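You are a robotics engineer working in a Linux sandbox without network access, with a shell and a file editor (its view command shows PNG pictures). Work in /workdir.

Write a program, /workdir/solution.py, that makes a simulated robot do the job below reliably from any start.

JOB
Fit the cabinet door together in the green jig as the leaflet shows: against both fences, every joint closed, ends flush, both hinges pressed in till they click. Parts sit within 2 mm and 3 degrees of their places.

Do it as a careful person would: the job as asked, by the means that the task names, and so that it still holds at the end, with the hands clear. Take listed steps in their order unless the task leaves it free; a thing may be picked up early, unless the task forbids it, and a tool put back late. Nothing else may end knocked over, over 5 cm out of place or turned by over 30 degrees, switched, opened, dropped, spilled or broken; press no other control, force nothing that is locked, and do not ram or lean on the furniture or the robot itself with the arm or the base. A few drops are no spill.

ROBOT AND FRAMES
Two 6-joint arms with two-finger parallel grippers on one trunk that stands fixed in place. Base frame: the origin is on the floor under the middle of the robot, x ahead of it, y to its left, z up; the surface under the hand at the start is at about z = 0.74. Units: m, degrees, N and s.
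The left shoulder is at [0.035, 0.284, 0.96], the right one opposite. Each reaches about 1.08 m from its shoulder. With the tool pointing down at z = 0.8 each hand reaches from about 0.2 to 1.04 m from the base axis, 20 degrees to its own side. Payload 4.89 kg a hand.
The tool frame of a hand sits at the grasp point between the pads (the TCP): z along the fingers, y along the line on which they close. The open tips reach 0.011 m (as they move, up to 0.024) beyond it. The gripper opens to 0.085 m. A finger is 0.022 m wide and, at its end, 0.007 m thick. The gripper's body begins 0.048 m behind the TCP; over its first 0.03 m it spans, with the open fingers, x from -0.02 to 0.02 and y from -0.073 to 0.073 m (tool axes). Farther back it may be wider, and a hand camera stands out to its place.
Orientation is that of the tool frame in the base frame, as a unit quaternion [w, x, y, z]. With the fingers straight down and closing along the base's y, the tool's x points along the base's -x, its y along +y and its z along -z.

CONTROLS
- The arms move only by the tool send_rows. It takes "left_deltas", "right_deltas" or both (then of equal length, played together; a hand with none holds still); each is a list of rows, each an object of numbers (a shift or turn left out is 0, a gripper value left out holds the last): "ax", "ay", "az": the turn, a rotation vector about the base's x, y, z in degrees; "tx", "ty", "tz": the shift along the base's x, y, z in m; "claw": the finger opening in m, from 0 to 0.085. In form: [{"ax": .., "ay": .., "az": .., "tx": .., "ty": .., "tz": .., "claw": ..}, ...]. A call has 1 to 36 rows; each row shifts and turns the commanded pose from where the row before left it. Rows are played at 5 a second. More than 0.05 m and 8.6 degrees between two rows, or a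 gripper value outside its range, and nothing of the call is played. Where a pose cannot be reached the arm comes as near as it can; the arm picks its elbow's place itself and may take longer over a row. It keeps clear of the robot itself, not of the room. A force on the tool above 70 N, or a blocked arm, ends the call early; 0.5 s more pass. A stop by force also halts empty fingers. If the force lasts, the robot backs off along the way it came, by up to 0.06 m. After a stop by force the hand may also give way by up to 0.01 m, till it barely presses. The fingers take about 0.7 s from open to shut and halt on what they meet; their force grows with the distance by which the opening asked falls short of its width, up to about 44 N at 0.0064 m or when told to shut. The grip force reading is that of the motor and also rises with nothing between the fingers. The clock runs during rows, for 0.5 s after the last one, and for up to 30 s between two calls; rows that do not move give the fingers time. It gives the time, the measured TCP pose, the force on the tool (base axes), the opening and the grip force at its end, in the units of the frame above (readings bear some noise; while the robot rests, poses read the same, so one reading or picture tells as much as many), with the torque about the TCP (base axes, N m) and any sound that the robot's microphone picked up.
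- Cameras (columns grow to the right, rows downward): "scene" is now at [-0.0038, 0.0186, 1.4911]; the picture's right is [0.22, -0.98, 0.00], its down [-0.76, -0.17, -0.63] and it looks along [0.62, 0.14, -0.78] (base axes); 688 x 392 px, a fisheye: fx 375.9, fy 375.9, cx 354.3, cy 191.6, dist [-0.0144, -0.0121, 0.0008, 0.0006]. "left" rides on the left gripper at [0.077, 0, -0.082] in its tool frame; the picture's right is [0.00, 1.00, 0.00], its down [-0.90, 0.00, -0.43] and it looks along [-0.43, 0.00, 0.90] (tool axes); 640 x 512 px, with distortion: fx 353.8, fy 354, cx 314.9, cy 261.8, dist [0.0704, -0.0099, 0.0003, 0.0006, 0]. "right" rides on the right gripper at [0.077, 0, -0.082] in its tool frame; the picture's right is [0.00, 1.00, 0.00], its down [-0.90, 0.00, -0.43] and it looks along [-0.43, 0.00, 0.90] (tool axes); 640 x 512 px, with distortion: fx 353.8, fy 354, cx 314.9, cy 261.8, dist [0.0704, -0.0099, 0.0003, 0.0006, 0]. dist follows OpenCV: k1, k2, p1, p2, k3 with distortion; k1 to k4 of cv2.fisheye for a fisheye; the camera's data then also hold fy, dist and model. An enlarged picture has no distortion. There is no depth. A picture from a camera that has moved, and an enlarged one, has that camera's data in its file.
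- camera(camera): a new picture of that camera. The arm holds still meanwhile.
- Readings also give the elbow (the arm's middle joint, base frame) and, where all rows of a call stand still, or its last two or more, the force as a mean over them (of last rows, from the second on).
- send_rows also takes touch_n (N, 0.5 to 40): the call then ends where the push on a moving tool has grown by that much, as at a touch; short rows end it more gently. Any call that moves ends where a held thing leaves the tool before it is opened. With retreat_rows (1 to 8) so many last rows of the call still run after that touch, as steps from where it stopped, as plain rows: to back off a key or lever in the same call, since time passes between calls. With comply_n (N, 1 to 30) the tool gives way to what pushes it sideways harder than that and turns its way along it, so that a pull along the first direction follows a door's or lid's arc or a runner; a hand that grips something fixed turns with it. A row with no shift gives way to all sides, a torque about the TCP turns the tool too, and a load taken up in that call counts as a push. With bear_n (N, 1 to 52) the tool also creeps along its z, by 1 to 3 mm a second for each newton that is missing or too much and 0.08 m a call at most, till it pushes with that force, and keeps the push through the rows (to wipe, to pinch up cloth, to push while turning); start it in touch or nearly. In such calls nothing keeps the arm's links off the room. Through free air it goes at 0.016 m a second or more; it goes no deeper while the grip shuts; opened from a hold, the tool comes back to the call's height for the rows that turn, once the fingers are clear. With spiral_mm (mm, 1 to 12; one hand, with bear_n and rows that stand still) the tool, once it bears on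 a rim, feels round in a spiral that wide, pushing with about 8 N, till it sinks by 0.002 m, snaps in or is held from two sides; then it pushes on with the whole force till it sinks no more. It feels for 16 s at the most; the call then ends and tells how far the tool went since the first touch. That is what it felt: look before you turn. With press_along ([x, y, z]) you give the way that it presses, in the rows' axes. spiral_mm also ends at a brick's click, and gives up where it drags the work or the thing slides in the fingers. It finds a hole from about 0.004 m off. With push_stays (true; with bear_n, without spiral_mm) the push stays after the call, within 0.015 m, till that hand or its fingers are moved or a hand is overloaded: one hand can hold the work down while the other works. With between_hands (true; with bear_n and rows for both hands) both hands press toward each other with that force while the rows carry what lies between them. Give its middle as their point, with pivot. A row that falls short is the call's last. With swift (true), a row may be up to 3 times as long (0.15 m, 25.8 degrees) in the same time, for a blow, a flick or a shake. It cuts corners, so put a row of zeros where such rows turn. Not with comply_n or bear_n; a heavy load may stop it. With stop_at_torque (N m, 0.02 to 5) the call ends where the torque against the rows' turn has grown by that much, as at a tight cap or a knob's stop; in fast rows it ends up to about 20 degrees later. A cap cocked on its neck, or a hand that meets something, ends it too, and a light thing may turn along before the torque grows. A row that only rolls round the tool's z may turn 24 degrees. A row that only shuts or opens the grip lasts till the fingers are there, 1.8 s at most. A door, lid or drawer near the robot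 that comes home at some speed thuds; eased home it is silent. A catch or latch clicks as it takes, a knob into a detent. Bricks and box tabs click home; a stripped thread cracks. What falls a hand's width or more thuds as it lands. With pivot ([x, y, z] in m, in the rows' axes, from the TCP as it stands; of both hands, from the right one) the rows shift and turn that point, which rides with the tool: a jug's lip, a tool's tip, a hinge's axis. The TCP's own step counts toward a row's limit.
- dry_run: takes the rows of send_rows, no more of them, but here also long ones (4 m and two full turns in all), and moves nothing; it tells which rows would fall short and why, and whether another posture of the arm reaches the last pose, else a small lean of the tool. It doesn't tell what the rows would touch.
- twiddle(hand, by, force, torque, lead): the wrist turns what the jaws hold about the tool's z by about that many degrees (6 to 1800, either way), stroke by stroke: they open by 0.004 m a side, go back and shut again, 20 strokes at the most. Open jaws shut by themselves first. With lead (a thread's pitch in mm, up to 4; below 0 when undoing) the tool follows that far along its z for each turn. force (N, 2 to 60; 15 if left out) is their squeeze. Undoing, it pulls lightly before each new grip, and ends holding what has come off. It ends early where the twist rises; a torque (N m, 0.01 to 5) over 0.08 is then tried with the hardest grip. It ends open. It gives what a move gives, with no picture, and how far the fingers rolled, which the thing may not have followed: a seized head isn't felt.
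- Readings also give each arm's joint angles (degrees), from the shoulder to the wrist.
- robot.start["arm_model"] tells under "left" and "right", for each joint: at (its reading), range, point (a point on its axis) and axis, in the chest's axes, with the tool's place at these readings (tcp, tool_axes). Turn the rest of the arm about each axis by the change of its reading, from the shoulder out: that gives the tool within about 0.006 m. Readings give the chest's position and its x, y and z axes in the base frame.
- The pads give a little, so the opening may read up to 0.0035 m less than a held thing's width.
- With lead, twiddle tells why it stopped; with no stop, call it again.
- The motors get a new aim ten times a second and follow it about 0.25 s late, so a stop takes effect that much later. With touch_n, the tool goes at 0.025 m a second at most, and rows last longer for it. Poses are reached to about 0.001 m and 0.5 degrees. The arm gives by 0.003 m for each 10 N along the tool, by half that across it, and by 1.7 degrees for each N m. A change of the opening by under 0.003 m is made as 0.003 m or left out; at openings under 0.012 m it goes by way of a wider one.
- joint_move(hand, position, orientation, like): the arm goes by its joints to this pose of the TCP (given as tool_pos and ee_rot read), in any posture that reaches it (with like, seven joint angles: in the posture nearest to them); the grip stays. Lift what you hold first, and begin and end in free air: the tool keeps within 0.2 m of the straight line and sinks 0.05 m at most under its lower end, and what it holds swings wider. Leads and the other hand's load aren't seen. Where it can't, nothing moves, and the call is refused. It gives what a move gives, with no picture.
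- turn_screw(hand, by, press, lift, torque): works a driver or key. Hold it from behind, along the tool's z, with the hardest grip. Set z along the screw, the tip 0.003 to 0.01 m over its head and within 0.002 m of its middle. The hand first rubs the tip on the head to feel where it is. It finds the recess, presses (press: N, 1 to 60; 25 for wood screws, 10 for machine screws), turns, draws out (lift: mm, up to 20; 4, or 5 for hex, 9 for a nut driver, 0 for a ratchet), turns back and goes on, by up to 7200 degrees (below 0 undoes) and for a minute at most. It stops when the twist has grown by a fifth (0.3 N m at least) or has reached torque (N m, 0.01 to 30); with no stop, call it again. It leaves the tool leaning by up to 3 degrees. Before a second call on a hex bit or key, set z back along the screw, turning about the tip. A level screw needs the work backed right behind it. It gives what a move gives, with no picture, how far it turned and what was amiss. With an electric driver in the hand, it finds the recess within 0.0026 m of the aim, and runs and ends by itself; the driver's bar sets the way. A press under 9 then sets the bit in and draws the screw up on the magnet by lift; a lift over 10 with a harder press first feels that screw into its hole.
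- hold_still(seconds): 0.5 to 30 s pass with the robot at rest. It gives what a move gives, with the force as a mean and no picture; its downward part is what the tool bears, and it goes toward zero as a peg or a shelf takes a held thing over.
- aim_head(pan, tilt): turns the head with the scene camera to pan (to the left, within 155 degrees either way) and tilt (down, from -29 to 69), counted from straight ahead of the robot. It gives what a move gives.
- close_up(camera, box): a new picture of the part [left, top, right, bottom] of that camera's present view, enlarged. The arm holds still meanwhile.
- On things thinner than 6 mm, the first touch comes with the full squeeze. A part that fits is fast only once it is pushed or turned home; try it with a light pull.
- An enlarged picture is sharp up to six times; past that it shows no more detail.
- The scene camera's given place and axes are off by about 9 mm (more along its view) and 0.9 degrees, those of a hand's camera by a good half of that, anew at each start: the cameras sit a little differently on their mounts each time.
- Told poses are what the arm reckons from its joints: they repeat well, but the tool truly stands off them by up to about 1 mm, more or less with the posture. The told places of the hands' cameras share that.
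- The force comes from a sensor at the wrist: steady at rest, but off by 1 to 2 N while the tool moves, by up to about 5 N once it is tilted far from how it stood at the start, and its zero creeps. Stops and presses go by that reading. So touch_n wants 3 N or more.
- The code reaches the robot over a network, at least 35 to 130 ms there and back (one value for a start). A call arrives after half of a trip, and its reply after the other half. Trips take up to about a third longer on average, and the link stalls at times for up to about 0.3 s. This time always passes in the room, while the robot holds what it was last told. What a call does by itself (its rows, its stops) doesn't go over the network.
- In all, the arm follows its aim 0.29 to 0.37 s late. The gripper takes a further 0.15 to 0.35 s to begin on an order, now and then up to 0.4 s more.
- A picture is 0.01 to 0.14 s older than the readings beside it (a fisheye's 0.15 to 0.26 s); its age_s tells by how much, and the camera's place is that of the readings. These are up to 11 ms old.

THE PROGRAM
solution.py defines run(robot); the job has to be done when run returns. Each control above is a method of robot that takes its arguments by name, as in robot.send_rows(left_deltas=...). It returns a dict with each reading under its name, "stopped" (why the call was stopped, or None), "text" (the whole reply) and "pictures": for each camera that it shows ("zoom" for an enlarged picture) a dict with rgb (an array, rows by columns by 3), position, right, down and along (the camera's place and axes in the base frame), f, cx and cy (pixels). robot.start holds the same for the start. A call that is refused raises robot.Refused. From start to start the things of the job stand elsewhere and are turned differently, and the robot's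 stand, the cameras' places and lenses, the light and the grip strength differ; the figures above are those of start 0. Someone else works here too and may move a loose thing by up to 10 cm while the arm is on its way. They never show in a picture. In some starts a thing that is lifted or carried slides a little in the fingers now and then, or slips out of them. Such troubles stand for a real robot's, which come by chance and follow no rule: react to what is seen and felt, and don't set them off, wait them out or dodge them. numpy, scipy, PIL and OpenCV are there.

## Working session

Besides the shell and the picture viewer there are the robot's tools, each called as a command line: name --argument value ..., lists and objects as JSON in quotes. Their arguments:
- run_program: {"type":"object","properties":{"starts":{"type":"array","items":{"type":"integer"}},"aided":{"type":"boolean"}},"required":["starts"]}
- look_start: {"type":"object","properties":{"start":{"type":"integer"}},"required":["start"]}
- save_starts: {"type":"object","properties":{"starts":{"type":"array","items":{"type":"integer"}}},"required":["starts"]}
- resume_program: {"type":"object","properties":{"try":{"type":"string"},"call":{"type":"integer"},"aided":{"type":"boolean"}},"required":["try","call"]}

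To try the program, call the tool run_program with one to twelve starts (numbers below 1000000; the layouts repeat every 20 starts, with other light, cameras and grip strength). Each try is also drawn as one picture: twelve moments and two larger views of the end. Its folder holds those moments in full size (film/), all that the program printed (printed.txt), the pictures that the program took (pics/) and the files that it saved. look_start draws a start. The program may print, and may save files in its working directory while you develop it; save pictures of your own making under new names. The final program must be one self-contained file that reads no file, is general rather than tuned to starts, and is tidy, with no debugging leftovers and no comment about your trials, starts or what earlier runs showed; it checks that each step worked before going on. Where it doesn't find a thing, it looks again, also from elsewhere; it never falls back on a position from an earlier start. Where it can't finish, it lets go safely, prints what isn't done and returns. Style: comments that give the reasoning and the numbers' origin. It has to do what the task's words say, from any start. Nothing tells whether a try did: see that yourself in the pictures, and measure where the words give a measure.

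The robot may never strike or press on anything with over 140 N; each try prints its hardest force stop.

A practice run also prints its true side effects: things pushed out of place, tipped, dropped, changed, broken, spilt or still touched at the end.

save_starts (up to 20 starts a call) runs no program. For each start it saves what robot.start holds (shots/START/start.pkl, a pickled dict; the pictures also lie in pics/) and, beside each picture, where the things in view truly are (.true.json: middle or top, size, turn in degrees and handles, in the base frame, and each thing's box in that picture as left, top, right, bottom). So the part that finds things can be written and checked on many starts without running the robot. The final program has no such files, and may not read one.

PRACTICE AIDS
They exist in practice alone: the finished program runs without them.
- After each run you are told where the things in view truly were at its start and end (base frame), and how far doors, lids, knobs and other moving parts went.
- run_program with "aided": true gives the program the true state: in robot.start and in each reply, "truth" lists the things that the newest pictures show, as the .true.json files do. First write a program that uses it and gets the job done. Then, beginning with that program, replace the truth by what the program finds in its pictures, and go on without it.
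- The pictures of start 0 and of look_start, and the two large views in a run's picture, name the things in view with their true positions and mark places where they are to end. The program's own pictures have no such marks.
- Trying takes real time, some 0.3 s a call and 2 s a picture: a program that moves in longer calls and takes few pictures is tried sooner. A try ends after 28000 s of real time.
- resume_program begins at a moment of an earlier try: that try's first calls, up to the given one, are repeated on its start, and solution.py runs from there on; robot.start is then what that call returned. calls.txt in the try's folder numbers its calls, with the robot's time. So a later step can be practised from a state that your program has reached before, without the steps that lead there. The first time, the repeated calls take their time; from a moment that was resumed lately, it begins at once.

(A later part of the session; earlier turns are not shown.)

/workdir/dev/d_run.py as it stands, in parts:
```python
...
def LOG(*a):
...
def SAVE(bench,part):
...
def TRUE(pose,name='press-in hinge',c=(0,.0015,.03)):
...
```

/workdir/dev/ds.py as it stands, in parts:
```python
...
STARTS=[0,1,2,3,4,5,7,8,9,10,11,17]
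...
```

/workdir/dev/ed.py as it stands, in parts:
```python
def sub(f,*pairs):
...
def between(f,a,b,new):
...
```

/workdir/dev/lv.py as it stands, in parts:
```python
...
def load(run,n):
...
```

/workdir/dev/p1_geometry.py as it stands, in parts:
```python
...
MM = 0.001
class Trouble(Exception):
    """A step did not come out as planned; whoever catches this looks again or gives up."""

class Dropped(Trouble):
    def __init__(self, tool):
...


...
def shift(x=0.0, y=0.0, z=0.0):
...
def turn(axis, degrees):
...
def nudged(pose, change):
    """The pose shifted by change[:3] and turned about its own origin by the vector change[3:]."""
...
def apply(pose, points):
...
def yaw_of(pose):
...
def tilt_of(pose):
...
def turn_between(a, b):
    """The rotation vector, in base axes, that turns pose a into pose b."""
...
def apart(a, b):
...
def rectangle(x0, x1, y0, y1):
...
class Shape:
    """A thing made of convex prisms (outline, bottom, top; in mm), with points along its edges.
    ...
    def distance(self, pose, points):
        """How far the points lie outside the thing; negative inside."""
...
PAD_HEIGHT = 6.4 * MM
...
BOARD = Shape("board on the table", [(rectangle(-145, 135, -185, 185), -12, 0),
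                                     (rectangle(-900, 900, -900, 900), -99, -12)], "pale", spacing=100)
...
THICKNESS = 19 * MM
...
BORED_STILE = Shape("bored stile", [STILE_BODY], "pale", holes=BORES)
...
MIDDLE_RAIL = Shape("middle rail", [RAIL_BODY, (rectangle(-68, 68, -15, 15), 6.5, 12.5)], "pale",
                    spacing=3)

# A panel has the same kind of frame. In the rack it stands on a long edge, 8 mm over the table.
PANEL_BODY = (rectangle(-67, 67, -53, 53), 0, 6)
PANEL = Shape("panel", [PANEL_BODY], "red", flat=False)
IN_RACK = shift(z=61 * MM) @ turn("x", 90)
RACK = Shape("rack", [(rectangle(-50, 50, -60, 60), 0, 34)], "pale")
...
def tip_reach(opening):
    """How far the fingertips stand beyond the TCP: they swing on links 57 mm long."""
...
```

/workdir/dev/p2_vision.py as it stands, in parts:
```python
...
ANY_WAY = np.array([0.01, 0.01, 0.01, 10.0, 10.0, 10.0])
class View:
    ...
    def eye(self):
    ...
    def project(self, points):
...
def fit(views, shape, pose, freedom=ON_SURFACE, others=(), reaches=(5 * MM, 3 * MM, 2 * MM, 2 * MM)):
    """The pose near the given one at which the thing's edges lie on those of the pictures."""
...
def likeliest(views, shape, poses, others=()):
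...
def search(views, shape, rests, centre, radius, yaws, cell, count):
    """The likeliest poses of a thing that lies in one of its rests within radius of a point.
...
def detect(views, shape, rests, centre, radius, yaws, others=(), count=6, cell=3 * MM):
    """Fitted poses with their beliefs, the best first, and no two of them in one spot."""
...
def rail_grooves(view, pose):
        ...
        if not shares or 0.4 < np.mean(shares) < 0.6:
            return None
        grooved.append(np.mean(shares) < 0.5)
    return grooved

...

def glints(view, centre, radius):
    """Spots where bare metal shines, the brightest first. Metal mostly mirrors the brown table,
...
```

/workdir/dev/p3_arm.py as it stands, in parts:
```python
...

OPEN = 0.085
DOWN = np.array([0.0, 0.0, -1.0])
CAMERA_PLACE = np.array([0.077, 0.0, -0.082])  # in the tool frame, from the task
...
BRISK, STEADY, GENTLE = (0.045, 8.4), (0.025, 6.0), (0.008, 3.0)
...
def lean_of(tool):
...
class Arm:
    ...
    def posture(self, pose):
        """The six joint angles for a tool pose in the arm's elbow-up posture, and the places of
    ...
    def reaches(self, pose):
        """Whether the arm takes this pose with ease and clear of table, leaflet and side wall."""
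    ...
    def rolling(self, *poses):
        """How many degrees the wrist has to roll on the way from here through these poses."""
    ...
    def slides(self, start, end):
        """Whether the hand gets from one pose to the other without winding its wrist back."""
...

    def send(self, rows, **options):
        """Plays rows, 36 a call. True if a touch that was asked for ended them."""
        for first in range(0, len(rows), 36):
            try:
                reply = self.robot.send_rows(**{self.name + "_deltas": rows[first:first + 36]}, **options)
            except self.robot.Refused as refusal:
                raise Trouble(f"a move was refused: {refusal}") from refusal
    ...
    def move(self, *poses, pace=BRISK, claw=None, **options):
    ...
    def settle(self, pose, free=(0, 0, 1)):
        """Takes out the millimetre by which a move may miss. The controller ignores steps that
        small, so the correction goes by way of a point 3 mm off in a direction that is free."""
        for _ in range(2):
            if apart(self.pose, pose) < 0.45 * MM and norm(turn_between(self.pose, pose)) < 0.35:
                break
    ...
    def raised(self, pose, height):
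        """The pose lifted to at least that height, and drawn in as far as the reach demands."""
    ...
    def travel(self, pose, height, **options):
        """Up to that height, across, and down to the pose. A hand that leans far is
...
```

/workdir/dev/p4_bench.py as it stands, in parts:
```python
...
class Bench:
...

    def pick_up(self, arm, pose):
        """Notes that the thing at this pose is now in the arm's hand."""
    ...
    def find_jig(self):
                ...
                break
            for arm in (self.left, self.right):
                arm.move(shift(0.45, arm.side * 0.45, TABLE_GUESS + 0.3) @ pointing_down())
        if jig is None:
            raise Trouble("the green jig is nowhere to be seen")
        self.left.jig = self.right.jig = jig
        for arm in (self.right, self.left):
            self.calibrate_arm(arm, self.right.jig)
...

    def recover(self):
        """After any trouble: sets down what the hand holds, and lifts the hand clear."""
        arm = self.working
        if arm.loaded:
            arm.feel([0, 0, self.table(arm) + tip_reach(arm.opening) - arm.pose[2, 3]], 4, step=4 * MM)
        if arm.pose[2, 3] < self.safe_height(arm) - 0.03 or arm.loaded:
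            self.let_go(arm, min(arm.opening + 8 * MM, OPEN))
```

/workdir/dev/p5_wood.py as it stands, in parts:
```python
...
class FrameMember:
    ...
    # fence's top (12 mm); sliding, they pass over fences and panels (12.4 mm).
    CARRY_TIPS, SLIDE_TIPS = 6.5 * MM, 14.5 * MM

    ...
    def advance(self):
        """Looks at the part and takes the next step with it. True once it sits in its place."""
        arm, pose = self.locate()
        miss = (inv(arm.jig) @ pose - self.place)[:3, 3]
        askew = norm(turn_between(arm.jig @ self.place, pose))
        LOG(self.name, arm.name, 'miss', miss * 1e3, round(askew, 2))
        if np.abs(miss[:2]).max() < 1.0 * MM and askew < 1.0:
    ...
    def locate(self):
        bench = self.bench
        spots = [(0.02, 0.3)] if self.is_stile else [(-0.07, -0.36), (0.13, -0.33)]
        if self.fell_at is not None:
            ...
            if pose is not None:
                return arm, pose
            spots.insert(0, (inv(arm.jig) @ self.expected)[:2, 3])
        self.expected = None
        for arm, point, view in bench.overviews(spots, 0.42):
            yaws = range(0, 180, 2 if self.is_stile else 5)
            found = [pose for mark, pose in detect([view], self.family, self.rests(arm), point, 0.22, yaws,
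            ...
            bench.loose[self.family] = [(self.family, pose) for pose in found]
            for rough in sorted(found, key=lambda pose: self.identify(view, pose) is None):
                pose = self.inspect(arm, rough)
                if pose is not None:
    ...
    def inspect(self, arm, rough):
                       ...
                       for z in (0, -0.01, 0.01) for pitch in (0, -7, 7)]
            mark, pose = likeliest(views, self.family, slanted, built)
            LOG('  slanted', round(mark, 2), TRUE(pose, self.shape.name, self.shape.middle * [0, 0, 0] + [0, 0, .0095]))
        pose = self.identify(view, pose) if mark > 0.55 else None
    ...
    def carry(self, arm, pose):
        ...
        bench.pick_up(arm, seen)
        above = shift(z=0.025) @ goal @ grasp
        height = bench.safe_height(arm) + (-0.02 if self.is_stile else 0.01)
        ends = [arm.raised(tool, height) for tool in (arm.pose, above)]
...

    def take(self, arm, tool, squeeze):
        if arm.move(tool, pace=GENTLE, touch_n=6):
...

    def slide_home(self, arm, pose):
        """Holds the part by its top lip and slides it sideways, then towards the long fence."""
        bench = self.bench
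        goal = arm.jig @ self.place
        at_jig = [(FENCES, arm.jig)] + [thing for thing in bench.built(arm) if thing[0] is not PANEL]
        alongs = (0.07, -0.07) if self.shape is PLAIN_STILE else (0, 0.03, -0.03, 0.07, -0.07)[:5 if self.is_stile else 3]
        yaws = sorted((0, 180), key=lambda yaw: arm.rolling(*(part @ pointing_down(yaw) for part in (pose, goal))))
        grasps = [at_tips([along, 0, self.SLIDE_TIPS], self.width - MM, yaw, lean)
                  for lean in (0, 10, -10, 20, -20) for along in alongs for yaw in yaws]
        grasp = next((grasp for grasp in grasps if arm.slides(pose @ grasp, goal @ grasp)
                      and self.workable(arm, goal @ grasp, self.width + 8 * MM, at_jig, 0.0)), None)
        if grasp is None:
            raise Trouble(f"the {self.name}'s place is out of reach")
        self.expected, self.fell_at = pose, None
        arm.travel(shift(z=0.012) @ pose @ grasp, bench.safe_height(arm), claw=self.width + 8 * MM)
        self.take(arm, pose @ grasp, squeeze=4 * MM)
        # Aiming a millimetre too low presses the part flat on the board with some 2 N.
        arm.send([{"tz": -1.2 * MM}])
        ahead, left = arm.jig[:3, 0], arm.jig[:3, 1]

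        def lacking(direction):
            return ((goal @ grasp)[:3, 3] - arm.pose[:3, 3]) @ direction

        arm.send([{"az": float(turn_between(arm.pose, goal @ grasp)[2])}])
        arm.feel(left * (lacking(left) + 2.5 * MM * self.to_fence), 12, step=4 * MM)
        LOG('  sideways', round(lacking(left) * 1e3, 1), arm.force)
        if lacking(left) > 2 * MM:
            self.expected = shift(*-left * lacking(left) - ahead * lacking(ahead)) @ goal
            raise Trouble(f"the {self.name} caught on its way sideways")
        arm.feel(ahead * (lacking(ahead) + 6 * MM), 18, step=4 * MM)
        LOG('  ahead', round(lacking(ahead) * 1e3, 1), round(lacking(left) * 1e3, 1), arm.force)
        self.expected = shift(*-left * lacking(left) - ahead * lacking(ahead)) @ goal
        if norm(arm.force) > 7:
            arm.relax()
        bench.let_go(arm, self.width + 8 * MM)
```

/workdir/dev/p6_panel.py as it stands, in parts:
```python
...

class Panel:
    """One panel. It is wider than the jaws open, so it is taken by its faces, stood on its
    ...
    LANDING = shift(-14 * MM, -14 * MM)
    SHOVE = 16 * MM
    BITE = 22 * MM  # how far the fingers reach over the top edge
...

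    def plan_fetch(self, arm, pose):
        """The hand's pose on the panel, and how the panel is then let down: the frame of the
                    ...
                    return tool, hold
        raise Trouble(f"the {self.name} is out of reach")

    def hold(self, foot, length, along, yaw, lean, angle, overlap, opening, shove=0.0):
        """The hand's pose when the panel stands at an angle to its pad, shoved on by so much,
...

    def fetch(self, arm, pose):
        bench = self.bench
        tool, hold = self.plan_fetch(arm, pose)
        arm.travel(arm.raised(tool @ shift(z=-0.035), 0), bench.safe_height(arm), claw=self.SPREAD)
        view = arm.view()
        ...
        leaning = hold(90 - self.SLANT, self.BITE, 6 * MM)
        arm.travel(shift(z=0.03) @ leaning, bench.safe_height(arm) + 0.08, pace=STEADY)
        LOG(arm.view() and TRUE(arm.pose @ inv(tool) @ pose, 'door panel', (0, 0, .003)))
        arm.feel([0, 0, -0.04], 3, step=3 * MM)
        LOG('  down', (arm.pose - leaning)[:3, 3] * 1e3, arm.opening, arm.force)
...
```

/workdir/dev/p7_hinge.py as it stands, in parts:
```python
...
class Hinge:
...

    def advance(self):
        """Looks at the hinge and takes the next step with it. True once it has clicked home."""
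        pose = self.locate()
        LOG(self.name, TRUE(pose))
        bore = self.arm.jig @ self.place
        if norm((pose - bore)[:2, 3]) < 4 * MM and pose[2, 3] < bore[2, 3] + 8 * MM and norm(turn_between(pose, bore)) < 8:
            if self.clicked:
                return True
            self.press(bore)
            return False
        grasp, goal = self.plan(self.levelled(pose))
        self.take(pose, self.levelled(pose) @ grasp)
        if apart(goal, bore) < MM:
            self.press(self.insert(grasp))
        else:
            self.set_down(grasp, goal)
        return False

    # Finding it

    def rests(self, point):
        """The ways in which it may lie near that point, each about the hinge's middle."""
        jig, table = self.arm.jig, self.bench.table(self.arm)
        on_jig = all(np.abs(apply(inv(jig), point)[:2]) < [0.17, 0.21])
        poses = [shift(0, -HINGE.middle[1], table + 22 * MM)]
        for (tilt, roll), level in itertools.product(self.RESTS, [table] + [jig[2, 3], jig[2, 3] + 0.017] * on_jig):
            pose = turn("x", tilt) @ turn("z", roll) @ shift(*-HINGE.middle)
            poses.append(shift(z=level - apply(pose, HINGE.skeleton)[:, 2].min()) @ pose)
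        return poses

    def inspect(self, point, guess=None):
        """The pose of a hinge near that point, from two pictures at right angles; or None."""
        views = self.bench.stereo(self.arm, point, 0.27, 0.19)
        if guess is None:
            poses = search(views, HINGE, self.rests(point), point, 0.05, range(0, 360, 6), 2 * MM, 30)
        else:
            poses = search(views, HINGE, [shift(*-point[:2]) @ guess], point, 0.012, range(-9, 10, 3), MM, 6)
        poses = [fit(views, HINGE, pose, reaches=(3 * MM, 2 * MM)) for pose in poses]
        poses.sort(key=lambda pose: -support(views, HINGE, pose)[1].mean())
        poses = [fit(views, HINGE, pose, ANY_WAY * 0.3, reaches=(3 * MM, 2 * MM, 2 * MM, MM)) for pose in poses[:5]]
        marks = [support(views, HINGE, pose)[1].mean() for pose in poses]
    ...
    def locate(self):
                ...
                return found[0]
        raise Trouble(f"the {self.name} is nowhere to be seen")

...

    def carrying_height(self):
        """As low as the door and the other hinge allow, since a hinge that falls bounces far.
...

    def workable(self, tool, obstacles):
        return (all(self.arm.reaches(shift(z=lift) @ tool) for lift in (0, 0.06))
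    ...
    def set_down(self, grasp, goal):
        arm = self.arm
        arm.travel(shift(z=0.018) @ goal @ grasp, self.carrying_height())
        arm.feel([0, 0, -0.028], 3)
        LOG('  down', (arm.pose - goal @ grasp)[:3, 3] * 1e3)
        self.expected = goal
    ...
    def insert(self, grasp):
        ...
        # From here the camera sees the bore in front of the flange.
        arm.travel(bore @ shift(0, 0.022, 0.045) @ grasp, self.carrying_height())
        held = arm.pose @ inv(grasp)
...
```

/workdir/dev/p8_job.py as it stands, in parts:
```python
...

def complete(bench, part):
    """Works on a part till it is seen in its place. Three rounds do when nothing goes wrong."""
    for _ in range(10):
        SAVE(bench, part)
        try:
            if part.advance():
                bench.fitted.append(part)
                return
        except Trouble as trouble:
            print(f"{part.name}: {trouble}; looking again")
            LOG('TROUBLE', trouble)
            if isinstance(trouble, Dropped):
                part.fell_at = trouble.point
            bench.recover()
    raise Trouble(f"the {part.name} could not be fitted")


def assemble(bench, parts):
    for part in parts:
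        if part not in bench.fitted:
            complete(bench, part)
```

```bash
cd /workdir; cat > dev/logs.sh <<'EOF'
#!/bin/bash
cd /workdir; for d in $(ls -d runs/*|tail -$1); do echo "== $d $(grep -c -- '--' $d/log.txt) rounds"; grep -E "TROUBLE|GAVE|KEY|spiral|slanted${2:+|$2}" $d/log.txt | cut -c1-190 | head -${3:-16}; done
EOF
chmod +x dev/logs.sh; dev/logs.sh 3
```

```text
== runs/017_start10 25 rounds
[41 82s] TROUBLE a part slipped out of the fingers
[52 99s]   slanted 0.88 at [799.65 135.32 763.59] yaw 89.7 tilt 0.8 err [-0.35 -0.68  2.59] true yaw -90.0 tilt 0
[55 107s] TROUBLE the fingers missed the bored stile
[65 124s] TROUBLE the fingers missed the bored stile
[74 139s] TROUBLE the fingers missed the bored stile
[211 391s] KEY heard thud
[211 391s] TROUBLE a part slipped out of the fingers
[224 413s]   slanted 0.88 at [ 963.55 -189.74  749.14] yaw 47.4 tilt 0.5 err [328.55 -95.74 -15.86] true yaw 45.0 tilt 90
[238 438s]   slanted 0.44 at [741.73  75.99 746.87] yaw -180.0 tilt 1.8 err [106.73 169.99 -18.13] true yaw 45.0 tilt 90
[246 453s]   slanted 0.87 at [ 963.68 -189.67  748.75] yaw 47.3 tilt 0.6 err [328.68 -95.67 -16.25] true yaw 45.0 tilt 90
[255 467s]   slanted 0.37 at [716.1  289.55 761.88] yaw 0.3 tilt 2.4 err [ 81.1  383.55  -3.12] true yaw 45.0 tilt 90
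[263 478s]   slanted 0.46 at [778.96 583.29 756.16] yaw -0.1 tilt 3.9 err [143.96 677.29  -8.84] true yaw 45.0 tilt 90
[274 497s]   slanted 0.87 at [ 963.89 -189.63  748.99] yaw 47.4 tilt 0.5 err [328.89 -95.63 -16.01] true yaw 45.0 tilt 90
[283 510s]   slanted 0.46 at [779.02 583.32 755.41] yaw 179.8 tilt 4.0 err [144.02 677.32  -9.59] true yaw 45.0 tilt 90
[291 521s]   slanted 0.46 at [778.97 583.43 755.96] yaw -0.1 tilt 4.0 err [143.97 677.43  -9.04] true yaw 45.0 tilt 90
[291 521s] TROUBLE the middle rail is nowhere to be seen
== runs/017_start4 19 rounds
[275 493s] GAVE UP the middle rail could not be fitted
== runs/017_start9 22 rounds
[85 151s] TROUBLE the first end rail is no longer where it was
[314 554s] GAVE UP the middle rail could not be fitted
```

```bash
cd /workdir/runs; grep -A14 -m2 -- '-- middle' 017_start4/log.txt | tail -12|cut -c1-170; echo; sed -n '/^\[3[7-9] /,/^\[9[0-9] /p' 017_start10/log.txt | cut -c1-150 | head -34; echo;  sed -n '/^\[7[4-9] /,/^\[10[0-9] /p' 017_start9/log.txt | grep -v grooves| cut -c1-150 | head -12; grep -B2 -A1 thud 017_start10/log.txt|cut -c1-150
```

```text
[144 271s]   plan 0 0.002 False
[146 274s]   last look [-0.16 -0.18  0.  ] 0.83
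[150 281s]   took 0.0501 [-0.4  0.1  0.3] [-0.22 -0.25  0.71]
[152 285s]   in hand [0.37 0.95 0.97] [-0.04  0.17 -0.2 ] 0.82 0.0501
[154 289s]   down [ 0.2   0.32 -0.2 ]
[156 292s] -- middle rail
[159 296s]   confirm 0.88
[159 296s] middle rail right miss [-85.92 -12.79   0.  ] 179.9
[159 296s]   plan 0 0.002 False
[161 299s]   last look [ 0.02 -0.1   0.  ] 0.83
[165 306s]   took 0.0501 [ 0.   0.1 -0.1] [0.19 0.47 0.31]
[167 310s]   in hand [0.54 0.35 1.1 ] [-0.    0.08 -0.14] 0.81 0.0501

[37 72s]   took 0.056 [0.1 0.9 0.6] [-0.54  0.36  0.17]
[39 79s]   in hand [1.55 0.03 2.06] [-0.11  0.11 -0.07] 0.84 0.056
[41 82s] STOPPED stopped in row 3 (left hand): the held thing left the tool; the commanded pose is now the measured one
[41 82s] TROUBLE a part slipped out of the fingers
[43 85s] -- bored stile
[46 90s]   bores [0.03 0.84]
[48 94s]   inspect [799.61 134.06 752.07] 89.7 0.73
[52 99s]   slanted 0.88 at [799.65 135.32 763.59] yaw 89.7 tilt 0.8 err [-0.35 -0.68  2.59] true yaw -90.0 tilt 0
[52 99s]   bores [0.03 0.92]
[52 99s] bored stile left miss [-12.2  -14.04   2.02] 0.89
[55 107s]   took 0.0504 [-1.3  0.2  6.6] [ 0.51 -0.03  3.32]
[55 107s] TROUBLE the fingers missed the bored stile
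[57 110s] -- bored stile
[60 114s]   confirm 0.96
[60 114s] bored stile left miss [ -9.64 -13.6    2.02] 0.84
[65 124s]   took 0.0524 [-0.2  0.5  6. ] [ 0.55 -0.26  2.72]
[65 124s] TROUBLE the fingers missed the bored stile
[67 127s] -- bored stile
[70 131s]   confirm 0.96
[70 131s] bored stile left miss [ -7.78 -13.42   2.02] 0.83
[74 139s]   took 0.0524 [-0.8  0.   5. ] [0.09 0.16 2.42]
[74 139s] TROUBLE the fingers missed the bored stile
[76 142s] -- bored stile
[79 146s]   confirm 0.96
[79 146s] bored stile left miss [ -6.09 -13.87   2.02] 0.83
[84 156s]   took 0.0536 [0.2 0.3 5. ] [ 0.6  -0.1   2.12]
[87 159s]   sideways -1.6 [-0.4 -1.6  6.1]
[88 161s]   ahead -3.9 -2.7 [-6.2 -0.3 10.4]
[91 165s] -- bored stile

[75 137s]   in hand [-0.81 -0.73 -1.3 ] [ 0.02 -0.21 -0.  ] 0.86 0.0502
[78 142s]   down [ 0.43 -0.13 -0.  ]
[80 145s] -- first end rail
[83 149s]   confirm 0.87
[83 149s] first end rail right miss [-110.33 -152.03   -0.  ] 90.24
[83 149s]   plan 30 0.002 False
[85 151s]   last look [-4.87 -0.03  0.  ] 0.09
[85 151s] TROUBLE the first end rail is no longer where it was
[87 154s] -- first end rail
[90 157s]   confirm 0.35
[94 163s]   inspect [735.57  36.89 752.47] 91.2 0.83
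[94 163s] first end rail right miss [ -90.79 -203.09   -0.  ] 91.02
[210 387s]   took 0.05 [-0.4 -0.2 -0.1] [-0.15  0.21  0.01]
[211 391s] STOPPED stopped in row 17 (right hand): the held thing left the tool; the commanded pose is now the measured one
[211 391s] KEY heard thud
[211 391s] TROUBLE a part slipped out of the fingers
```

```bash
cd /workdir/dev
python3 - <<'EOF'
from ed import *
sub('p1_geometry.py',"""
# A panel has the same""","""STILE_ON_EDGE = Shape("stile on edge", [(rectangle(-165, 165, -9.5, 9.5), 0, 56)], "pale", flat=False)
RAIL_ON_EDGE = Shape("rail on edge", [(rectangle(-59, 59, -9.5, 9.5), 0, 50), (rectangle(-68, 68, -3, 3), 10, 40)],
                     "pale", flat=False)

# A panel has the same""")
sub('p4_bench.py',"""    def pick_up(""",'''    def clear_level(self, arm, way, radius):
        """The height at which a load of that radius passes over all that is known to lie along
        the way (a list of poses). Loads go no higher, so that they cannot fall far."""
        track = np.vstack([np.linspace(a[:2, 3], b[:2, 3], 15) for a, b in zip(way, way[1:])])
        things = [apply(pose, shape.skeleton) for shape, pose in self.obstacles(arm)]
        tops = [points[:, 2].max() for points in things
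                if norm(points[:, None, :2] - track, axis=2).min() < radius + 0.015]
        return max(tops + [arm.jig[2, 3] + THICKNESS]) + 0.015

    def pick_up(''',
"""    def recover(self):""",'''    def drag(self, arm, tools, free=None):
        """Presses on a thing with both fingertips, which grip it better than its ground does,
        and takes it along through the given poses of the hand. With a direction in which it is
        free to move, the last pose is reached exactly."""
        above = shift(z=6 * MM) @ tools[0]
        arm.travel(above, self.safe_height(arm), claw=DRAG_OPENING)
        arm.settle(above)
        if not arm.feel([0, 0, -18 * MM], 3):
            raise Trouble("the fingertips found nothing to press on")
        arm.send([{"tz": -2 * MM}])  # some 4 N
        stops = [tool @ inv(tools[0]) @ arm.pose for tool in tools[1:]]
        arm.move(*stops, pace=(4 * MM, 2.0))
        if free is not None:
            arm.settle(stops[-1], free)
        LOG('  dragged', (arm.pose - tools[-1])[:3, 3] * 1e3, arm.force)
        arm.move(shift(z=0.03) @ arm.pose, pace=STEADY)

    def recover(self):''',
"""        arm = self.working
        if arm.loaded:
            arm.feel([0, 0, self.table(arm) + tip_reach(arm.opening) - arm.pose[2, 3]], 4, step=4 * MM)
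        if arm.pose[2, 3] < self.safe_height(arm) - 0.03 or arm.loaded:
            self.let_go(arm, min(arm.opening + 8 * MM, OPEN))
""","""        for arm in (self.left, self.right):
            if arm.loaded:
                arm.feel([0, 0, self.table(arm) + tip_reach(arm.opening) - arm.pose[2, 3]], 4, step=4 * MM)
            if arm.pose[2, 3] < self.safe_height(arm) - 0.03 or arm.loaded:
                self.let_go(arm, min(arm.opening + 8 * MM, OPEN))
""")
sub('p3_arm.py',"OPEN = 0.085\n","OPEN, DRAG_OPENING = 0.085, 0.05\n",
"""    def send(self, rows, **options):
        \"\"\"Plays rows, 36 a call. True if a touch that was asked for ended them.\"\"\"
        for first in range(0, len(rows), 36):
            try:
                reply = self.robot.send_rows(**{self.name + "_deltas": rows[first:first + 36]}, **options)
""","""    def send(self, rows, other_rows=(), **options):
        \"\"\"Plays rows, 36 a call, along with any for the other arm. True if a touch that was
        asked for ended them.\"\"\"
        for first in range(0, len(rows), 36):
            deltas = {key: part[first:first + 36] for key, part in zip(("left_deltas", "right_deltas"),
                                                                     (rows, other_rows)[::self.side]) if part}
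            try:
                reply = self.robot.send_rows(**deltas, **options)
""",
"""        for _ in range(2):
            if apart(self.pose, pose) < 0.45""","""        if apart(self.pose, pose) > 6 * MM:
            raise Trouble(f"the {self.name} hand was held back")
        for _ in range(2):
            if apart(self.pose, pose) < 0.45""")

# wood
sub('p5_wood.py',"""        arm, pose = self.locate()
""","""        arm, pose = self.locate()
        if self.shape is MIDDLE_RAIL and pose[:3, 0] @ arm.jig[:3, 0] < 0:
            pose = pose @ turn("z", 180)  # it fits either way round
""",
"""        spots = [(0.02, 0.3)] if self""","""        if not self.is_stile and PANEL not in bench.loose:
            survey_rack(bench)  # the rails have to pass it
        spots = [(0.02, 0.3)] if self""",
"""                    return arm, pose
        raise Trouble(f"the {self.name} is nowhere to be seen")
""","""                    return arm, pose
            if self.fell_at is not None and norm(self.fell_at - point) < 0.25:
                self.lay_flat(arm, view)
        raise Missing(self.name)
""",
"""            for rough in sorted(found, key=lambda pose: self.identify(view, pose) is None):
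""","""            if self.fell_at is not None and norm((self.fell_at - point)[:2]) < MM:
                found = [pose for pose in found if norm((pose[:3, 3] - point)[:2]) < 0.13]
            for rough in sorted(found, key=lambda pose: self.identify(view, pose) is None):
""",
"""            mark, pose = likeliest(views, self.family, slanted, built)
""","""            mark, slanted = likeliest(views, self.family, slanted, built)
            # Within the errors of that measurement, the level rest is the more exact answer.
            pose = pose if tilt_of(slanted) < 1.7 and apart(slanted, pose) < 4 * MM else slanted
""",
"""    def take(self, arm, tool, squeeze):""",'''    def lay_flat(self, arm, view):
        """If the part has fallen on its narrow side, tips it over with a fingertip."""
        bench = self.bench
        shape = STILE_ON_EDGE if self.is_stile else RAIL_ON_EDGE
        mark, pose = detect([view], shape, self.rests(arm), self.fell_at, 0.14, range(0, 180, 3), bench.built(arm))[0]
        LOG('  on edge', round(mark, 2), pose[:3, 3], yaw_of(pose))
        if mark < 0.5:
            return
        obstacles = bench.obstacles(arm, pose)[1:]
        sides = sorted((pose, pose @ turn("z", 180)), key=lambda side: -min(
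            thing.distance(place, apply(side @ shift(y=0.04), shape.points)).min() for thing, place in obstacles))
        if self.shape is BORED_STILE:
            # The face that is pushed comes to lie on top, so it has to be the one with the bores.
            face = sides[0] @ shift(0, THICKNESS / 2, self.width / 2) @ turn("x", 90)
            if self.identify(bench.look(arm, face[:3, 3], 0.32, DOWN - 0.8 * face[:3, 2]), face) is None:
                sides.reverse()
        for yaw in (0, 180):
            start, end = (sides[0] @ at_tips([0, y, self.width - 8 * MM], 0.0, yaw) for y in (-0.026, 0.012))
            if arm.slides(start, end):
                arm.travel(shift(z=0.03) @ start, bench.safe_height(arm), claw=0.0)
                arm.move(start, end, pace=GENTLE)
                raise Trouble(f"the {self.name} stood on its edge")

    def take(self, arm, tool, squeeze):''')
between('p5_wood.py',"        above = shift(z=0.025) @ goal @ grasp\n","        LOG('  down'","""        way = [seen, goal]
        if self.is_stile:
            # A stile is turned over the jig's left half, away from leaflet, rack and hinges.
            places = [apply(inv(arm.jig), end[:3, 3]).clip([-0.1, 0.02, -1], [0, 0.18, 1]) for end in way]
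            way[1:1] = [shift(*apply(arm.jig, place) - end[:3, 3]) @ end for place, end in zip(places, way)]
        level = max(bench.clear_level(arm, way, 0.05 if self.is_stile else self.shape.radius), seen[2, 3] + 0.015)
        LOG('  level', round(level - bench.table(arm), 3))
        above = shift(z=0.022) @ goal @ grasp
        arm.move(*(arm.raised(part @ grasp, level + grasp[2, 3]) for part in way), above, pace=STEADY)
        LOG(arm.view() and TRUE(arm.pose @ inv(grasp), self.shape.name, (0, 0, .0095)))
        arm.settle(above)
        arm.feel([0, 0, -0.028], 4, step=3 * MM)
""")
sub('p5_wood.py',"6.5 * MM, 14.5 * MM","6.5 * MM, 14 * MM")
sub('p1_geometry.py',"class Dropped(Trouble):",'''class Missing(Trouble):
    def __init__(self, name):
        super().__init__(f"the {name} is nowhere to be seen")


class Dropped(Trouble):''')

# hinge
between('p7_hinge.py',"    def carrying_height(self):","    def workable(",'''    def carry(self, tool):
        # The hinge hangs up to 75 mm below the TCP; a leaning hand's camera hangs as low.
        arm = self.arm
        radius = 0.17 if max(lean_of(arm.pose), lean_of(tool)) > 35 else 0.06
        arm.travel(tool, self.bench.clear_level(arm, [arm.pose, tool], radius) + 0.075)

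''')
sub('p7_hinge.py',"arm.travel(shift(z=0.018) @ goal @ grasp, self.carrying_height())","self.carry(shift(z=0.018) @ goal @ grasp)",
"arm.travel(bore @ shift(0, 0.022, 0.045) @ grasp, self.carrying_height())","self.carry(bore @ shift(0, 0.022, 0.045) @ grasp)",
'raise Trouble(f"the {self.name} is nowhere to be seen")',"raise Missing(self.name)")

# panel
sub('p2_vision.py',"def glints(",'''def red_sheets(view, known):
    """Poses at which a panel would fill a red patch of the picture. Patches are taken both whole
    and less the panels at the known poses, which may adjoin or lie under the one sought."""
    rgb = cv2.GaussianBlur(view.rgb.astype(np.float32), (0, 0), 1.2) + 10
    redness = (rgb[..., 0] - rgb[..., 1]) / (rgb[..., 0] + rgb[..., 1])
    whole = ((redness > np.median(redness[redness > 0]) + 0.085) & (view.clear > 0)).astype(np.uint8)
    rest = whole.copy()
    for pose in known:
        cv2.fillConvexPoly(rest, cv2.convexHull(view.project(apply(pose, PANEL.skeleton)).astype(np.int32)), 0)
    corners = np.c_[PANEL_BODY[0], np.zeros(4)] * MM
    poses = []
    for mask in (rest, whole)[:1 + bool(known)]:
        mask = cv2.morphologyEx(mask, cv2.MORPH_OPEN, np.ones((5, 5)))
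        for patch in cv2.findContours(mask, cv2.RETR_EXTERNAL, cv2.CHAIN_APPROX_SIMPLE)[0]:
            hull = cv2.convexHull(patch)
            if cv2.contourArea(patch) < 2000 or len(hull) < 4:
                continue
            lens = np.array([[view.focal[0], 0, view.centre[0]], [0, view.focal[1], view.centre[1]], [0, 0, 1]])
            quad = cv2.approxPolyN(hull, 4).reshape(4, 2).astype(float)
            for first in (0, 1):
                _, turns, places, _ = cv2.solvePnPGeneric(corners, np.roll(quad, first, axis=0), lens, view.distortion,
                                                          flags=cv2.SOLVEPNP_IPPE)
                poses += [view.pose @ nudged(np.eye(4), np.r_[place.ravel(), np.degrees(swing.ravel())]) @ shift(z=-3 * MM)
                          for swing, place in zip(turns, places) if np.isfinite(swing).all()]
    return poses


def glints(''')
between('p6_panel.py',"    def advance(self):","    def plan_fetch(",'''    def advance(self):
        """Looks at the panel and takes the next step with it. True once it sits in its place."""
        bench = self.bench
        arm, pose = self.locate()
        # It fits either side up and either way round.
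        middle = pose @ shift(z=3 * MM)
        pose = min((middle @ flip @ shift(z=-3 * MM) for flip in (np.eye(4), *(turn(axis, 180) for axis in "xyz"))),
                   key=lambda option: (tilt_of(option) > 91, norm(turn_between(option, arm.jig))))
        miss = (inv(arm.jig) @ pose - self.place)[:3, 3]
        askew = turn_between(arm.jig, pose)[2]
        LOG(self.name, arm.name, 'miss', miss * 1e3, round(askew, 2), TRUE(pose, 'door panel', (0, 0, .003)))
        if np.abs(miss[:2]).max() < 0.8 * MM and abs(miss[2]) < 3 * MM and abs(askew) < 0.6:
            return True
        # Propped on the frame, one of its corners would be 12.6 mm above the pad.
        under_lips = apply(inv(arm.jig @ self.place) @ pose, PANEL.skeleton)[:, 2].max() < 15.5 * MM
        if (np.abs(miss[:2]) < [0.06, 0.055]).all() and under_lips and abs(askew) < 35:
            self.slide_home(arm, pose)
        elif tilt_of(pose) > 14 and (plan := self.plan_fetch(arm, pose)):
            self.fetch(arm, pose, *plan)
        else:
            self.expected, self.fell_at = None, pose[:3, 3]
            self.fell_at = bring_back(bench, pose, arm.jig @ self.TWO_HAND_LANDING @ self.place)[:3, 3]
        return False

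    # Finding it

    def locate(self):
        bench = self.bench
        if self.fell_at is None and self.expected is not None:
            arm = bench.nearest_arm(self.expected[:3, 3])
            view = bench.look(arm, self.expected[:3, 3], 0.26, size=0.22)
            built = bench.built(arm)
            guesses = search([view], PANEL, [shift(z=arm.jig[2, 3] + PAD_HEIGHT)], self.expected[:3, 3], 0.03,
                             yaw_of(arm.jig) + np.arange(-15, 16, 3), 3 * MM, 3)
            mark, pose = likeliest([view], PANEL, [fit([view], PANEL, guess, others=built)
                                                   for guess in [self.expected] + guesses], built)
            LOG('  on pad', round(mark, 2))
            if mark > 0.75:
                return arm, pose
            self.fell_at = self.expected[:3, 3]
        if self.fell_at is None and (racked := survey_rack(bench)):
            return racked
        spots = [] if self.fell_at is None else [apply(inv(bench.left.jig), self.fell_at)[:2]]
        for arm, point, view in bench.overviews(spots, 0.42):
            pose = self.find_fallen(arm, point, view)
            if pose is not None:
                self.fell_at = pose[:3, 3]
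                return arm, pose
        raise Missing(self.name)

    def find_fallen(self, arm, point, view):
        """The panel's pose if it lies, leans or stands anywhere in this picture; else None."""
        bench = self.bench
        table = bench.table(arm)
        others = bench.built(arm) + bench.loose.get(PANEL, [])
        known = [pose for shape, pose in others if shape is PANEL]
        rests = [shift(z=table + level * MM) for level in (0, 12, 18.4, 32)] + [shift(z=table) @ IN_RACK]

        def best(views, centre, radius):
            poses = search(views, PANEL, rests, centre, radius, range(0, 180, 5), 4 * MM, 6)
            poses += [pose for view in views for pose in red_sheets(view, known)]
            poses = [fit(views, PANEL, pose, ANY_WAY, others, np.array([10, 8, 6, 4, 3, 2, 1.5]) * MM) for pose in poses
                     if norm((pose[:3, 3] - centre)[:2]) < 1.5 * radius and -0.04 < pose[2, 3] - table < 0.13]
            return likeliest(views, PANEL, poses, others)

        mark, pose = best([view], point, 0.2)
        LOG('  fallen rough', round(mark, 2), pose[:3, 3])
        if mark < 0.3:
            return None
        views = [view] + bench.stereo(arm, pose[:3, 3], 0.31)
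        mark, pose = best(views, pose[:3, 3], 0.08)
        LOG('  fallen', round(mark, 2))
        return pose if mark > 0.42 else None

    # Moving it

''')
sub('p6_panel.py','''        raise Trouble(f"the {self.name} is out of reach")

    def hold''','''        return None

    def hold''',"""    def fetch(self, arm, pose):
        bench = self.bench
        tool, hold = self.plan_fetch(arm, pose)
        arm.travel(arm.raised(tool @ shift(z=-0.035), 0),""","""    def fetch(self, arm, pose, tool, hold):
        bench = self.bench
        arm.travel(tool @ shift(z=-0.035),""",
"""        arm.travel(shift(z=0.03) @ leaning, bench.safe_height(arm) + 0.08, pace=STEADY)
""","""        hang = np.abs(apply(inv(tool) @ pose, PANEL.skeleton)[:, 2]).max() + 5 * MM
        arm.travel(shift(z=0.02) @ leaning, bench.clear_level(arm, [pose, leaning], 0.08) + hang, pace=STEADY)
""","arm.feel([0, 0, -0.04], 3, step=3 * MM)","arm.feel([0, 0, -0.03], 3, step=3 * MM)",
"    SHOVE = 16","    TWO_HAND_LANDING = shift(-14 * MM, -32 * MM)  # with room for a finger beside the rail\n    SHOVE = 16",
"class Panel:",'''def survey_rack(bench):
    """Notes the rack and its panels as obstacles. Gives the arm that looked and the pose of the
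    nearer panel, or None if no panel stands there."""
    for arm, point, view in bench.overviews([(0.12, -0.32)], 0.42):
        rest = [shift(z=bench.table(arm)) @ IN_RACK]
        mark, rough = detect([view], PANEL, rest, point, 0.18, range(0, 180, 4), bench.built(arm))[0]
        if mark < 0.35:
            continue
        views = [view, bench.look(arm, rough[:3, 3], 0.3, (0.5, 0, -1), size=0.3)]
        found = detect(views, PANEL, rest, rough[:3, 3], 0.09, yaw_of(rough) + np.arange(-8, 9, 2), count=10)
        LOG('  rack', round(mark, 2), np.array([m for m, p in found]))
        poses = sorted((pose for mark, pose in found[:2] if mark > 0.42), key=lambda pose: norm(pose[:3, 3] - arm.base))
        if poses:
            bench.loose[PANEL] = [(PANEL, pose) for pose in poses]
            if len(poses) == 2:
                middle = (poses[0] + poses[1])[:2, 3] / 2
                bench.loose[RACK] = [(RACK, shift(*middle, bench.table(arm)) @ turn("z", yaw_of(poses[0])))]
            return arm, poses[0]
    return None


class Panel:''')
between('p6_panel.py',"    def slide_home(self, arm, pose):",None,'''    def slide_home(self, arm, pose):
        """Drags the panel to its place: it has 2 mm of play each way, so no stop marks that."""
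        goal = arm.jig @ self.place
        level = shift(*pose[:2, 3], goal[2, 3]) @ turn("z", yaw_of(pose))
        way = [level, nudged(level, np.r_[0, 0, 0, turn_between(level, goal)]), goal]
        if norm(turn_between(level, goal)) > 4:
            way[1] = arm.jig @ self.LANDING @ self.place  # its corners turn clear of the frame
        # Pressed over the pad, a panel that hangs down from it comes level.
        offset = (inv(goal) @ level)[:2, 3].clip([-0.012, -0.018], [0.012, 0.018])
        point = apply(inv(level) @ goal, [*offset, 6 * MM])
        grasps = [grasp for grasp in (at_tips(point, DRAG_OPENING, yaw) for yaw in (-90, 90))
                  if arm.slides(level @ grasp, goal @ grasp)]
        if not grasps:
            raise Trouble(f"the {self.name}'s place is out of reach")
        grasp = min(grasps, key=lambda grasp: arm.rolling(level @ grasp))
        self.expected, self.fell_at = goal, None
        self.bench.drag(arm, [stop @ grasp for stop in way], free=-arm.jig[:3, 0] - 0.5 * arm.jig[:3, 1])


def bring_back(bench, pose, landing):
    """Moves a panel that lies flat somewhere towards its landing, and tells where it went.

    No jaw gets under it, so it is carried between a fingertip of each hand. If the hands cannot
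    turn it all the way, they turn it part way; if they cannot take it, it is first dragged clear.
    """
    around = bench.obstacles(bench.right, pose)
    here = shift(*pose[:2, 3], bench.table(bench.right)) @ turn("z", yaw_of(pose))
    ends = [landing, landing @ turn("z", 180)]
    halfway = sorted((here @ turn("z", angle) for angle in range(-90, 91, 10) if abs(angle) > 10),
                     key=lambda goal: -abs(goal[:3, 0] @ landing[:3, 0]))
    for goal, quarter in itertools.product(ends + halfway, range(4)):
        pinch = Pinch(bench, pose, quarter)
        if pinch.plan(goal, around):
            pinch.carry()
            return goal
    steps = [shift(x, y) @ pose for x, y in itertools.product((-0.04, 0, 0.04), repeat=2) if x or y]
    sides = [thing for thing in around if thing[0] is not BOARD] + [(BOARD, shift(z=8 * MM) @ landing @ inv(landing) @ bench.right.jig)][:0]
    goal = max(steps, key=lambda step: min(0.025, *(shape.distance(place, apply(step, PANEL.points)).min()
                                                    for shape, place in sides)) - 0.2 * norm(step[:3, 3] - bench.left.base))
    arm = bench.nearest_arm(pose[:3, 3])
    bench.use(arm)
    for lean, yaw in itertools.product((0, 15, 30, 45), (0, -45, 45)):
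        start, end = (at_tips(apply(stop, [0, 0, 6 * MM]), DRAG_OPENING, yaw, lean) for stop in (pose, goal))
        if arm.slides(shift(z=0.035) @ start, end) and clearance(start, DRAG_OPENING, around) > 0:
            LOG('  drag clear', (goal - pose)[:2, 3])
            bench.drag(arm, [start, end])
            return goal
    raise Trouble("the fallen panel is out of reach")


class Pinch:
    """Both hands holding a flat panel between them, each with one slanting fingertip on an edge."""

    OPENING, SLANT = 0.036, 22  # the other finger then stays well above the panel
    GAP, SQUEEZE = 5 * MM, 4 * MM  # each side; the arms' give turns the squeeze into some 10 N

    def __init__(self, bench, pose, quarter):
        self.bench, self.pose = bench, pose
        self.arms = bench.left, bench.right
        self.edges = [turn("z", 90 * quarter + half) @ shift(y=-PANEL.size[1 - quarter % 2] / 2) for half in (180, 0)]
        self.yaws, self.way = None, None

    def tools(self, pose, gap):
        """Each hand's pose, as its own arm reckons it. The tips meet the edges 3.7 mm up, which
        keeps their backs off the ground."""
        return [arm.jig @ inv(self.bench.working.jig) @ pose @ edge @ shift(0, -gap, 3.7 * MM) @ turn("x", self.SLANT)
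                @ at_tips([0, self.OPENING / 2, 0], self.OPENING, yaw)
                for arm, edge, yaw in zip(self.arms, self.edges, self.yaws)]

    def possible(self, pose):
        tools = self.tools(pose, 0.0)
        if not all(arm.reaches(tool) for arm, tool in zip(self.arms, tools)):
            return False
        limbs = [np.vstack([arm.posture(tool)[1], apply(tool, [[0, 0, -0.12]])]) for arm, tool in zip(self.arms, tools)]
        left, right = (np.linspace(limb[:-1], limb[1:], 6).reshape(-1, 3) for limb in limbs)
        return norm(left[:, None] - right, axis=2).min() > 0.17

    def plan(self, goal, obstacles):
        """Whether the hands can take the panel from where it lies to the goal."""
        level = max(self.bench.clear_level(self.arms[1], [self.pose, goal], 0.1), self.pose[2, 3] + 0.025)
        stops = [self.pose] + [shift(z=level - end[2, 3]) @ end for end in (self.pose, goal)]
        self.way = [self.pose]
        for start, end in zip(stops, stops[1:]):
            change = np.r_[(end - start)[:3, 3], turn_between(start, end)]
            count = int(max(norm(change[:3]) / GENTLE[0], norm(change[3:]) / GENTLE[1])) + 1
            self.way += [nudged(start, change * (k + 1) / count) for k in range(count)]
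        self.drop = level - goal[2, 3]
        for self.yaws in ((180, 0), (0, 0), (180, 180), (0, 180)):
            if (all(map(self.possible, self.way[::-3] + [self.pose, goal]))
                    and all(arm.slides(a, b) and clearance(a, self.OPENING, obstacles) > -2.5 * MM for arm, a, b in zip(
                        self.arms, self.tools(self.pose, self.GAP), self.tools(goal, 0.0)))):
                LOG('  pinch', goal[:3, 3], round(yaw_of(goal)), self.yaws, round(level, 3))
                return True
        return False

    def play(self, stops, **options):
        """Moves both hands through pairs of poses."""
        left, right = ([row(a, b) for a, b in zip(poses, poses[1:])] + [{}] for poses in zip(*stops))
        return self.arms[0].send(left, right, **options)

    def carry(self):
        bench = self.bench
        wide, tight = self.tools(self.pose, self.GAP), self.tools(self.pose, -self.SQUEEZE)
        for arm, tool in sorted(zip(self.arms, wide), key=lambda pair: pair[0] is not bench.working):
            arm.travel(shift(z=0.015) @ tool, bench.safe_height(arm), claw=self.OPENING)
            # An edge within the pictures' error of the ground is taken to rest on it.
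            grounded = clearance(shift(z=-4 * MM) @ tool, self.OPENING, [(BOARD, arm.jig)]) < 0
            if arm.feel([0, 0, -0.021 if grounded else -0.015], 3):
                arm.send([{"tz": 1.2 * MM}])
            LOG('  pinch down', grounded, (arm.pose - tool)[:3, 3] * 1e3)
        try:
            self.play([wide, self.tools(self.pose, 0.0), tight])
            LOG('  squeezed', [arm.force for arm in self.arms])
            self.play([self.tools(pose, -self.SQUEEZE) for pose in self.way])
            LOG('  carried', [arm.force for arm in self.arms])
            end = self.way[-1]
            self.play([self.tools(shift(z=-depth) @ end, 0.0) for depth in np.linspace(0, self.drop, 12)], touch_n=5)
            LOG('  lowered', [arm.force for arm in self.arms], (self.arms[1].pose - self.tools(end, 0)[1])[2, 3] + self.drop)
            self.play([self.tools(shift(z=lift) @ end, gap) for lift, gap in ((0, -self.SQUEEZE), (0, 3 * MM), (0, 3 * MM),
                                                                            (0.03, 3 * MM), (0.06, 0.02))])
        finally:
            bench.park(self.arms[bench.working is self.arms[0]])


''')
sub('p6_panel.py'," + [(BOARD, shift(z=8 * MM) @ landing @ inv(landing) @ bench.right.jig)][:0]","")
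between('p8_job.py',"def complete(","def assemble",'''def complete(bench, part):
    """Works on a part till it is seen in its place. Three rounds do when nothing goes wrong."""
    searches = 0
    for _ in range(16):
        SAVE(bench, part)
        try:
            if part.advance():
                bench.fitted.append(part)
                return
        except Trouble as trouble:
            print(f"{part.name}: {trouble}")
            LOG('TROUBLE', trouble)
            if isinstance(trouble, Dropped):
                part.fell_at = trouble.point
            bench.recover()
            searches += isinstance(trouble, Missing)
            if searches == 2:
                raise
    raise Trouble(f"the {part.name} could not be fitted")


''')
EOF
./build.sh d_run.py; cat >> lv.py <<'EOF'
sol.TRUE=lambda *a: ''
EOF
python3 - <<'EOF'
from lv import *
R='017_start10'; V=sorted(pickle.load(open(f'../runs/{R}/views.pkl','rb'))); n=[k for k in V if k>211][0]; v=load(R,n); jig=v.info['jig']
print([(round(m,2),p[:3,3],round(yaw_of(p))) for m,p in detect([v],RAIL_ON_EDGE,[shift(z=jig[2,3]+l) for l in(-.012,0,.019)],np.array([.64,-.1,.75]),.14,range(0,180,3))])
for s,j in ((4,(.625,.15)),(9,(.825,.1)),(18,(.675,-.05))):
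  jig=shift(*j,.752); b=bench(s,jig); b.working=b.right; sol.LOG=lambda *a:0
  for x,y in ((0,0),(-.05,-.28),(.1,-.28),(0,-.42)):
    o=''
    for yaw in range(-90,91,10):
        p=jig@shift(x,y,-.012*(y<-.2)+.0064*(y==0))@turn('z',yaw); o+='#' if Pinch(b,p,0).plan(jig@shift(-.014,.038,.0064),b.obstacles(b.right)) else '.'
    print(s,x,y,o)
EOF
```

```text
[(np.float64(0.88), array([ 0.63, -0.1 ,  0.74]), 136), (np.float64(0.51), array([ 0.63, -0.1 ,  0.77]), 135)]
4 0 0 ##################.
4 -0.05 -0.28 ###################
4 0.1 -0.28 ....############...
4 0 -0.42 ....###############
9 0 0 ....########.......
9 -0.05 -0.28 .......############
9 0.1 -0.28 ...................
9 0 -0.42 ...................
18 0 0 ###################
18 -0.05 -0.28 ......#############
18 0.1 -0.28 ............####...
18 0 -0.42 ...................
```

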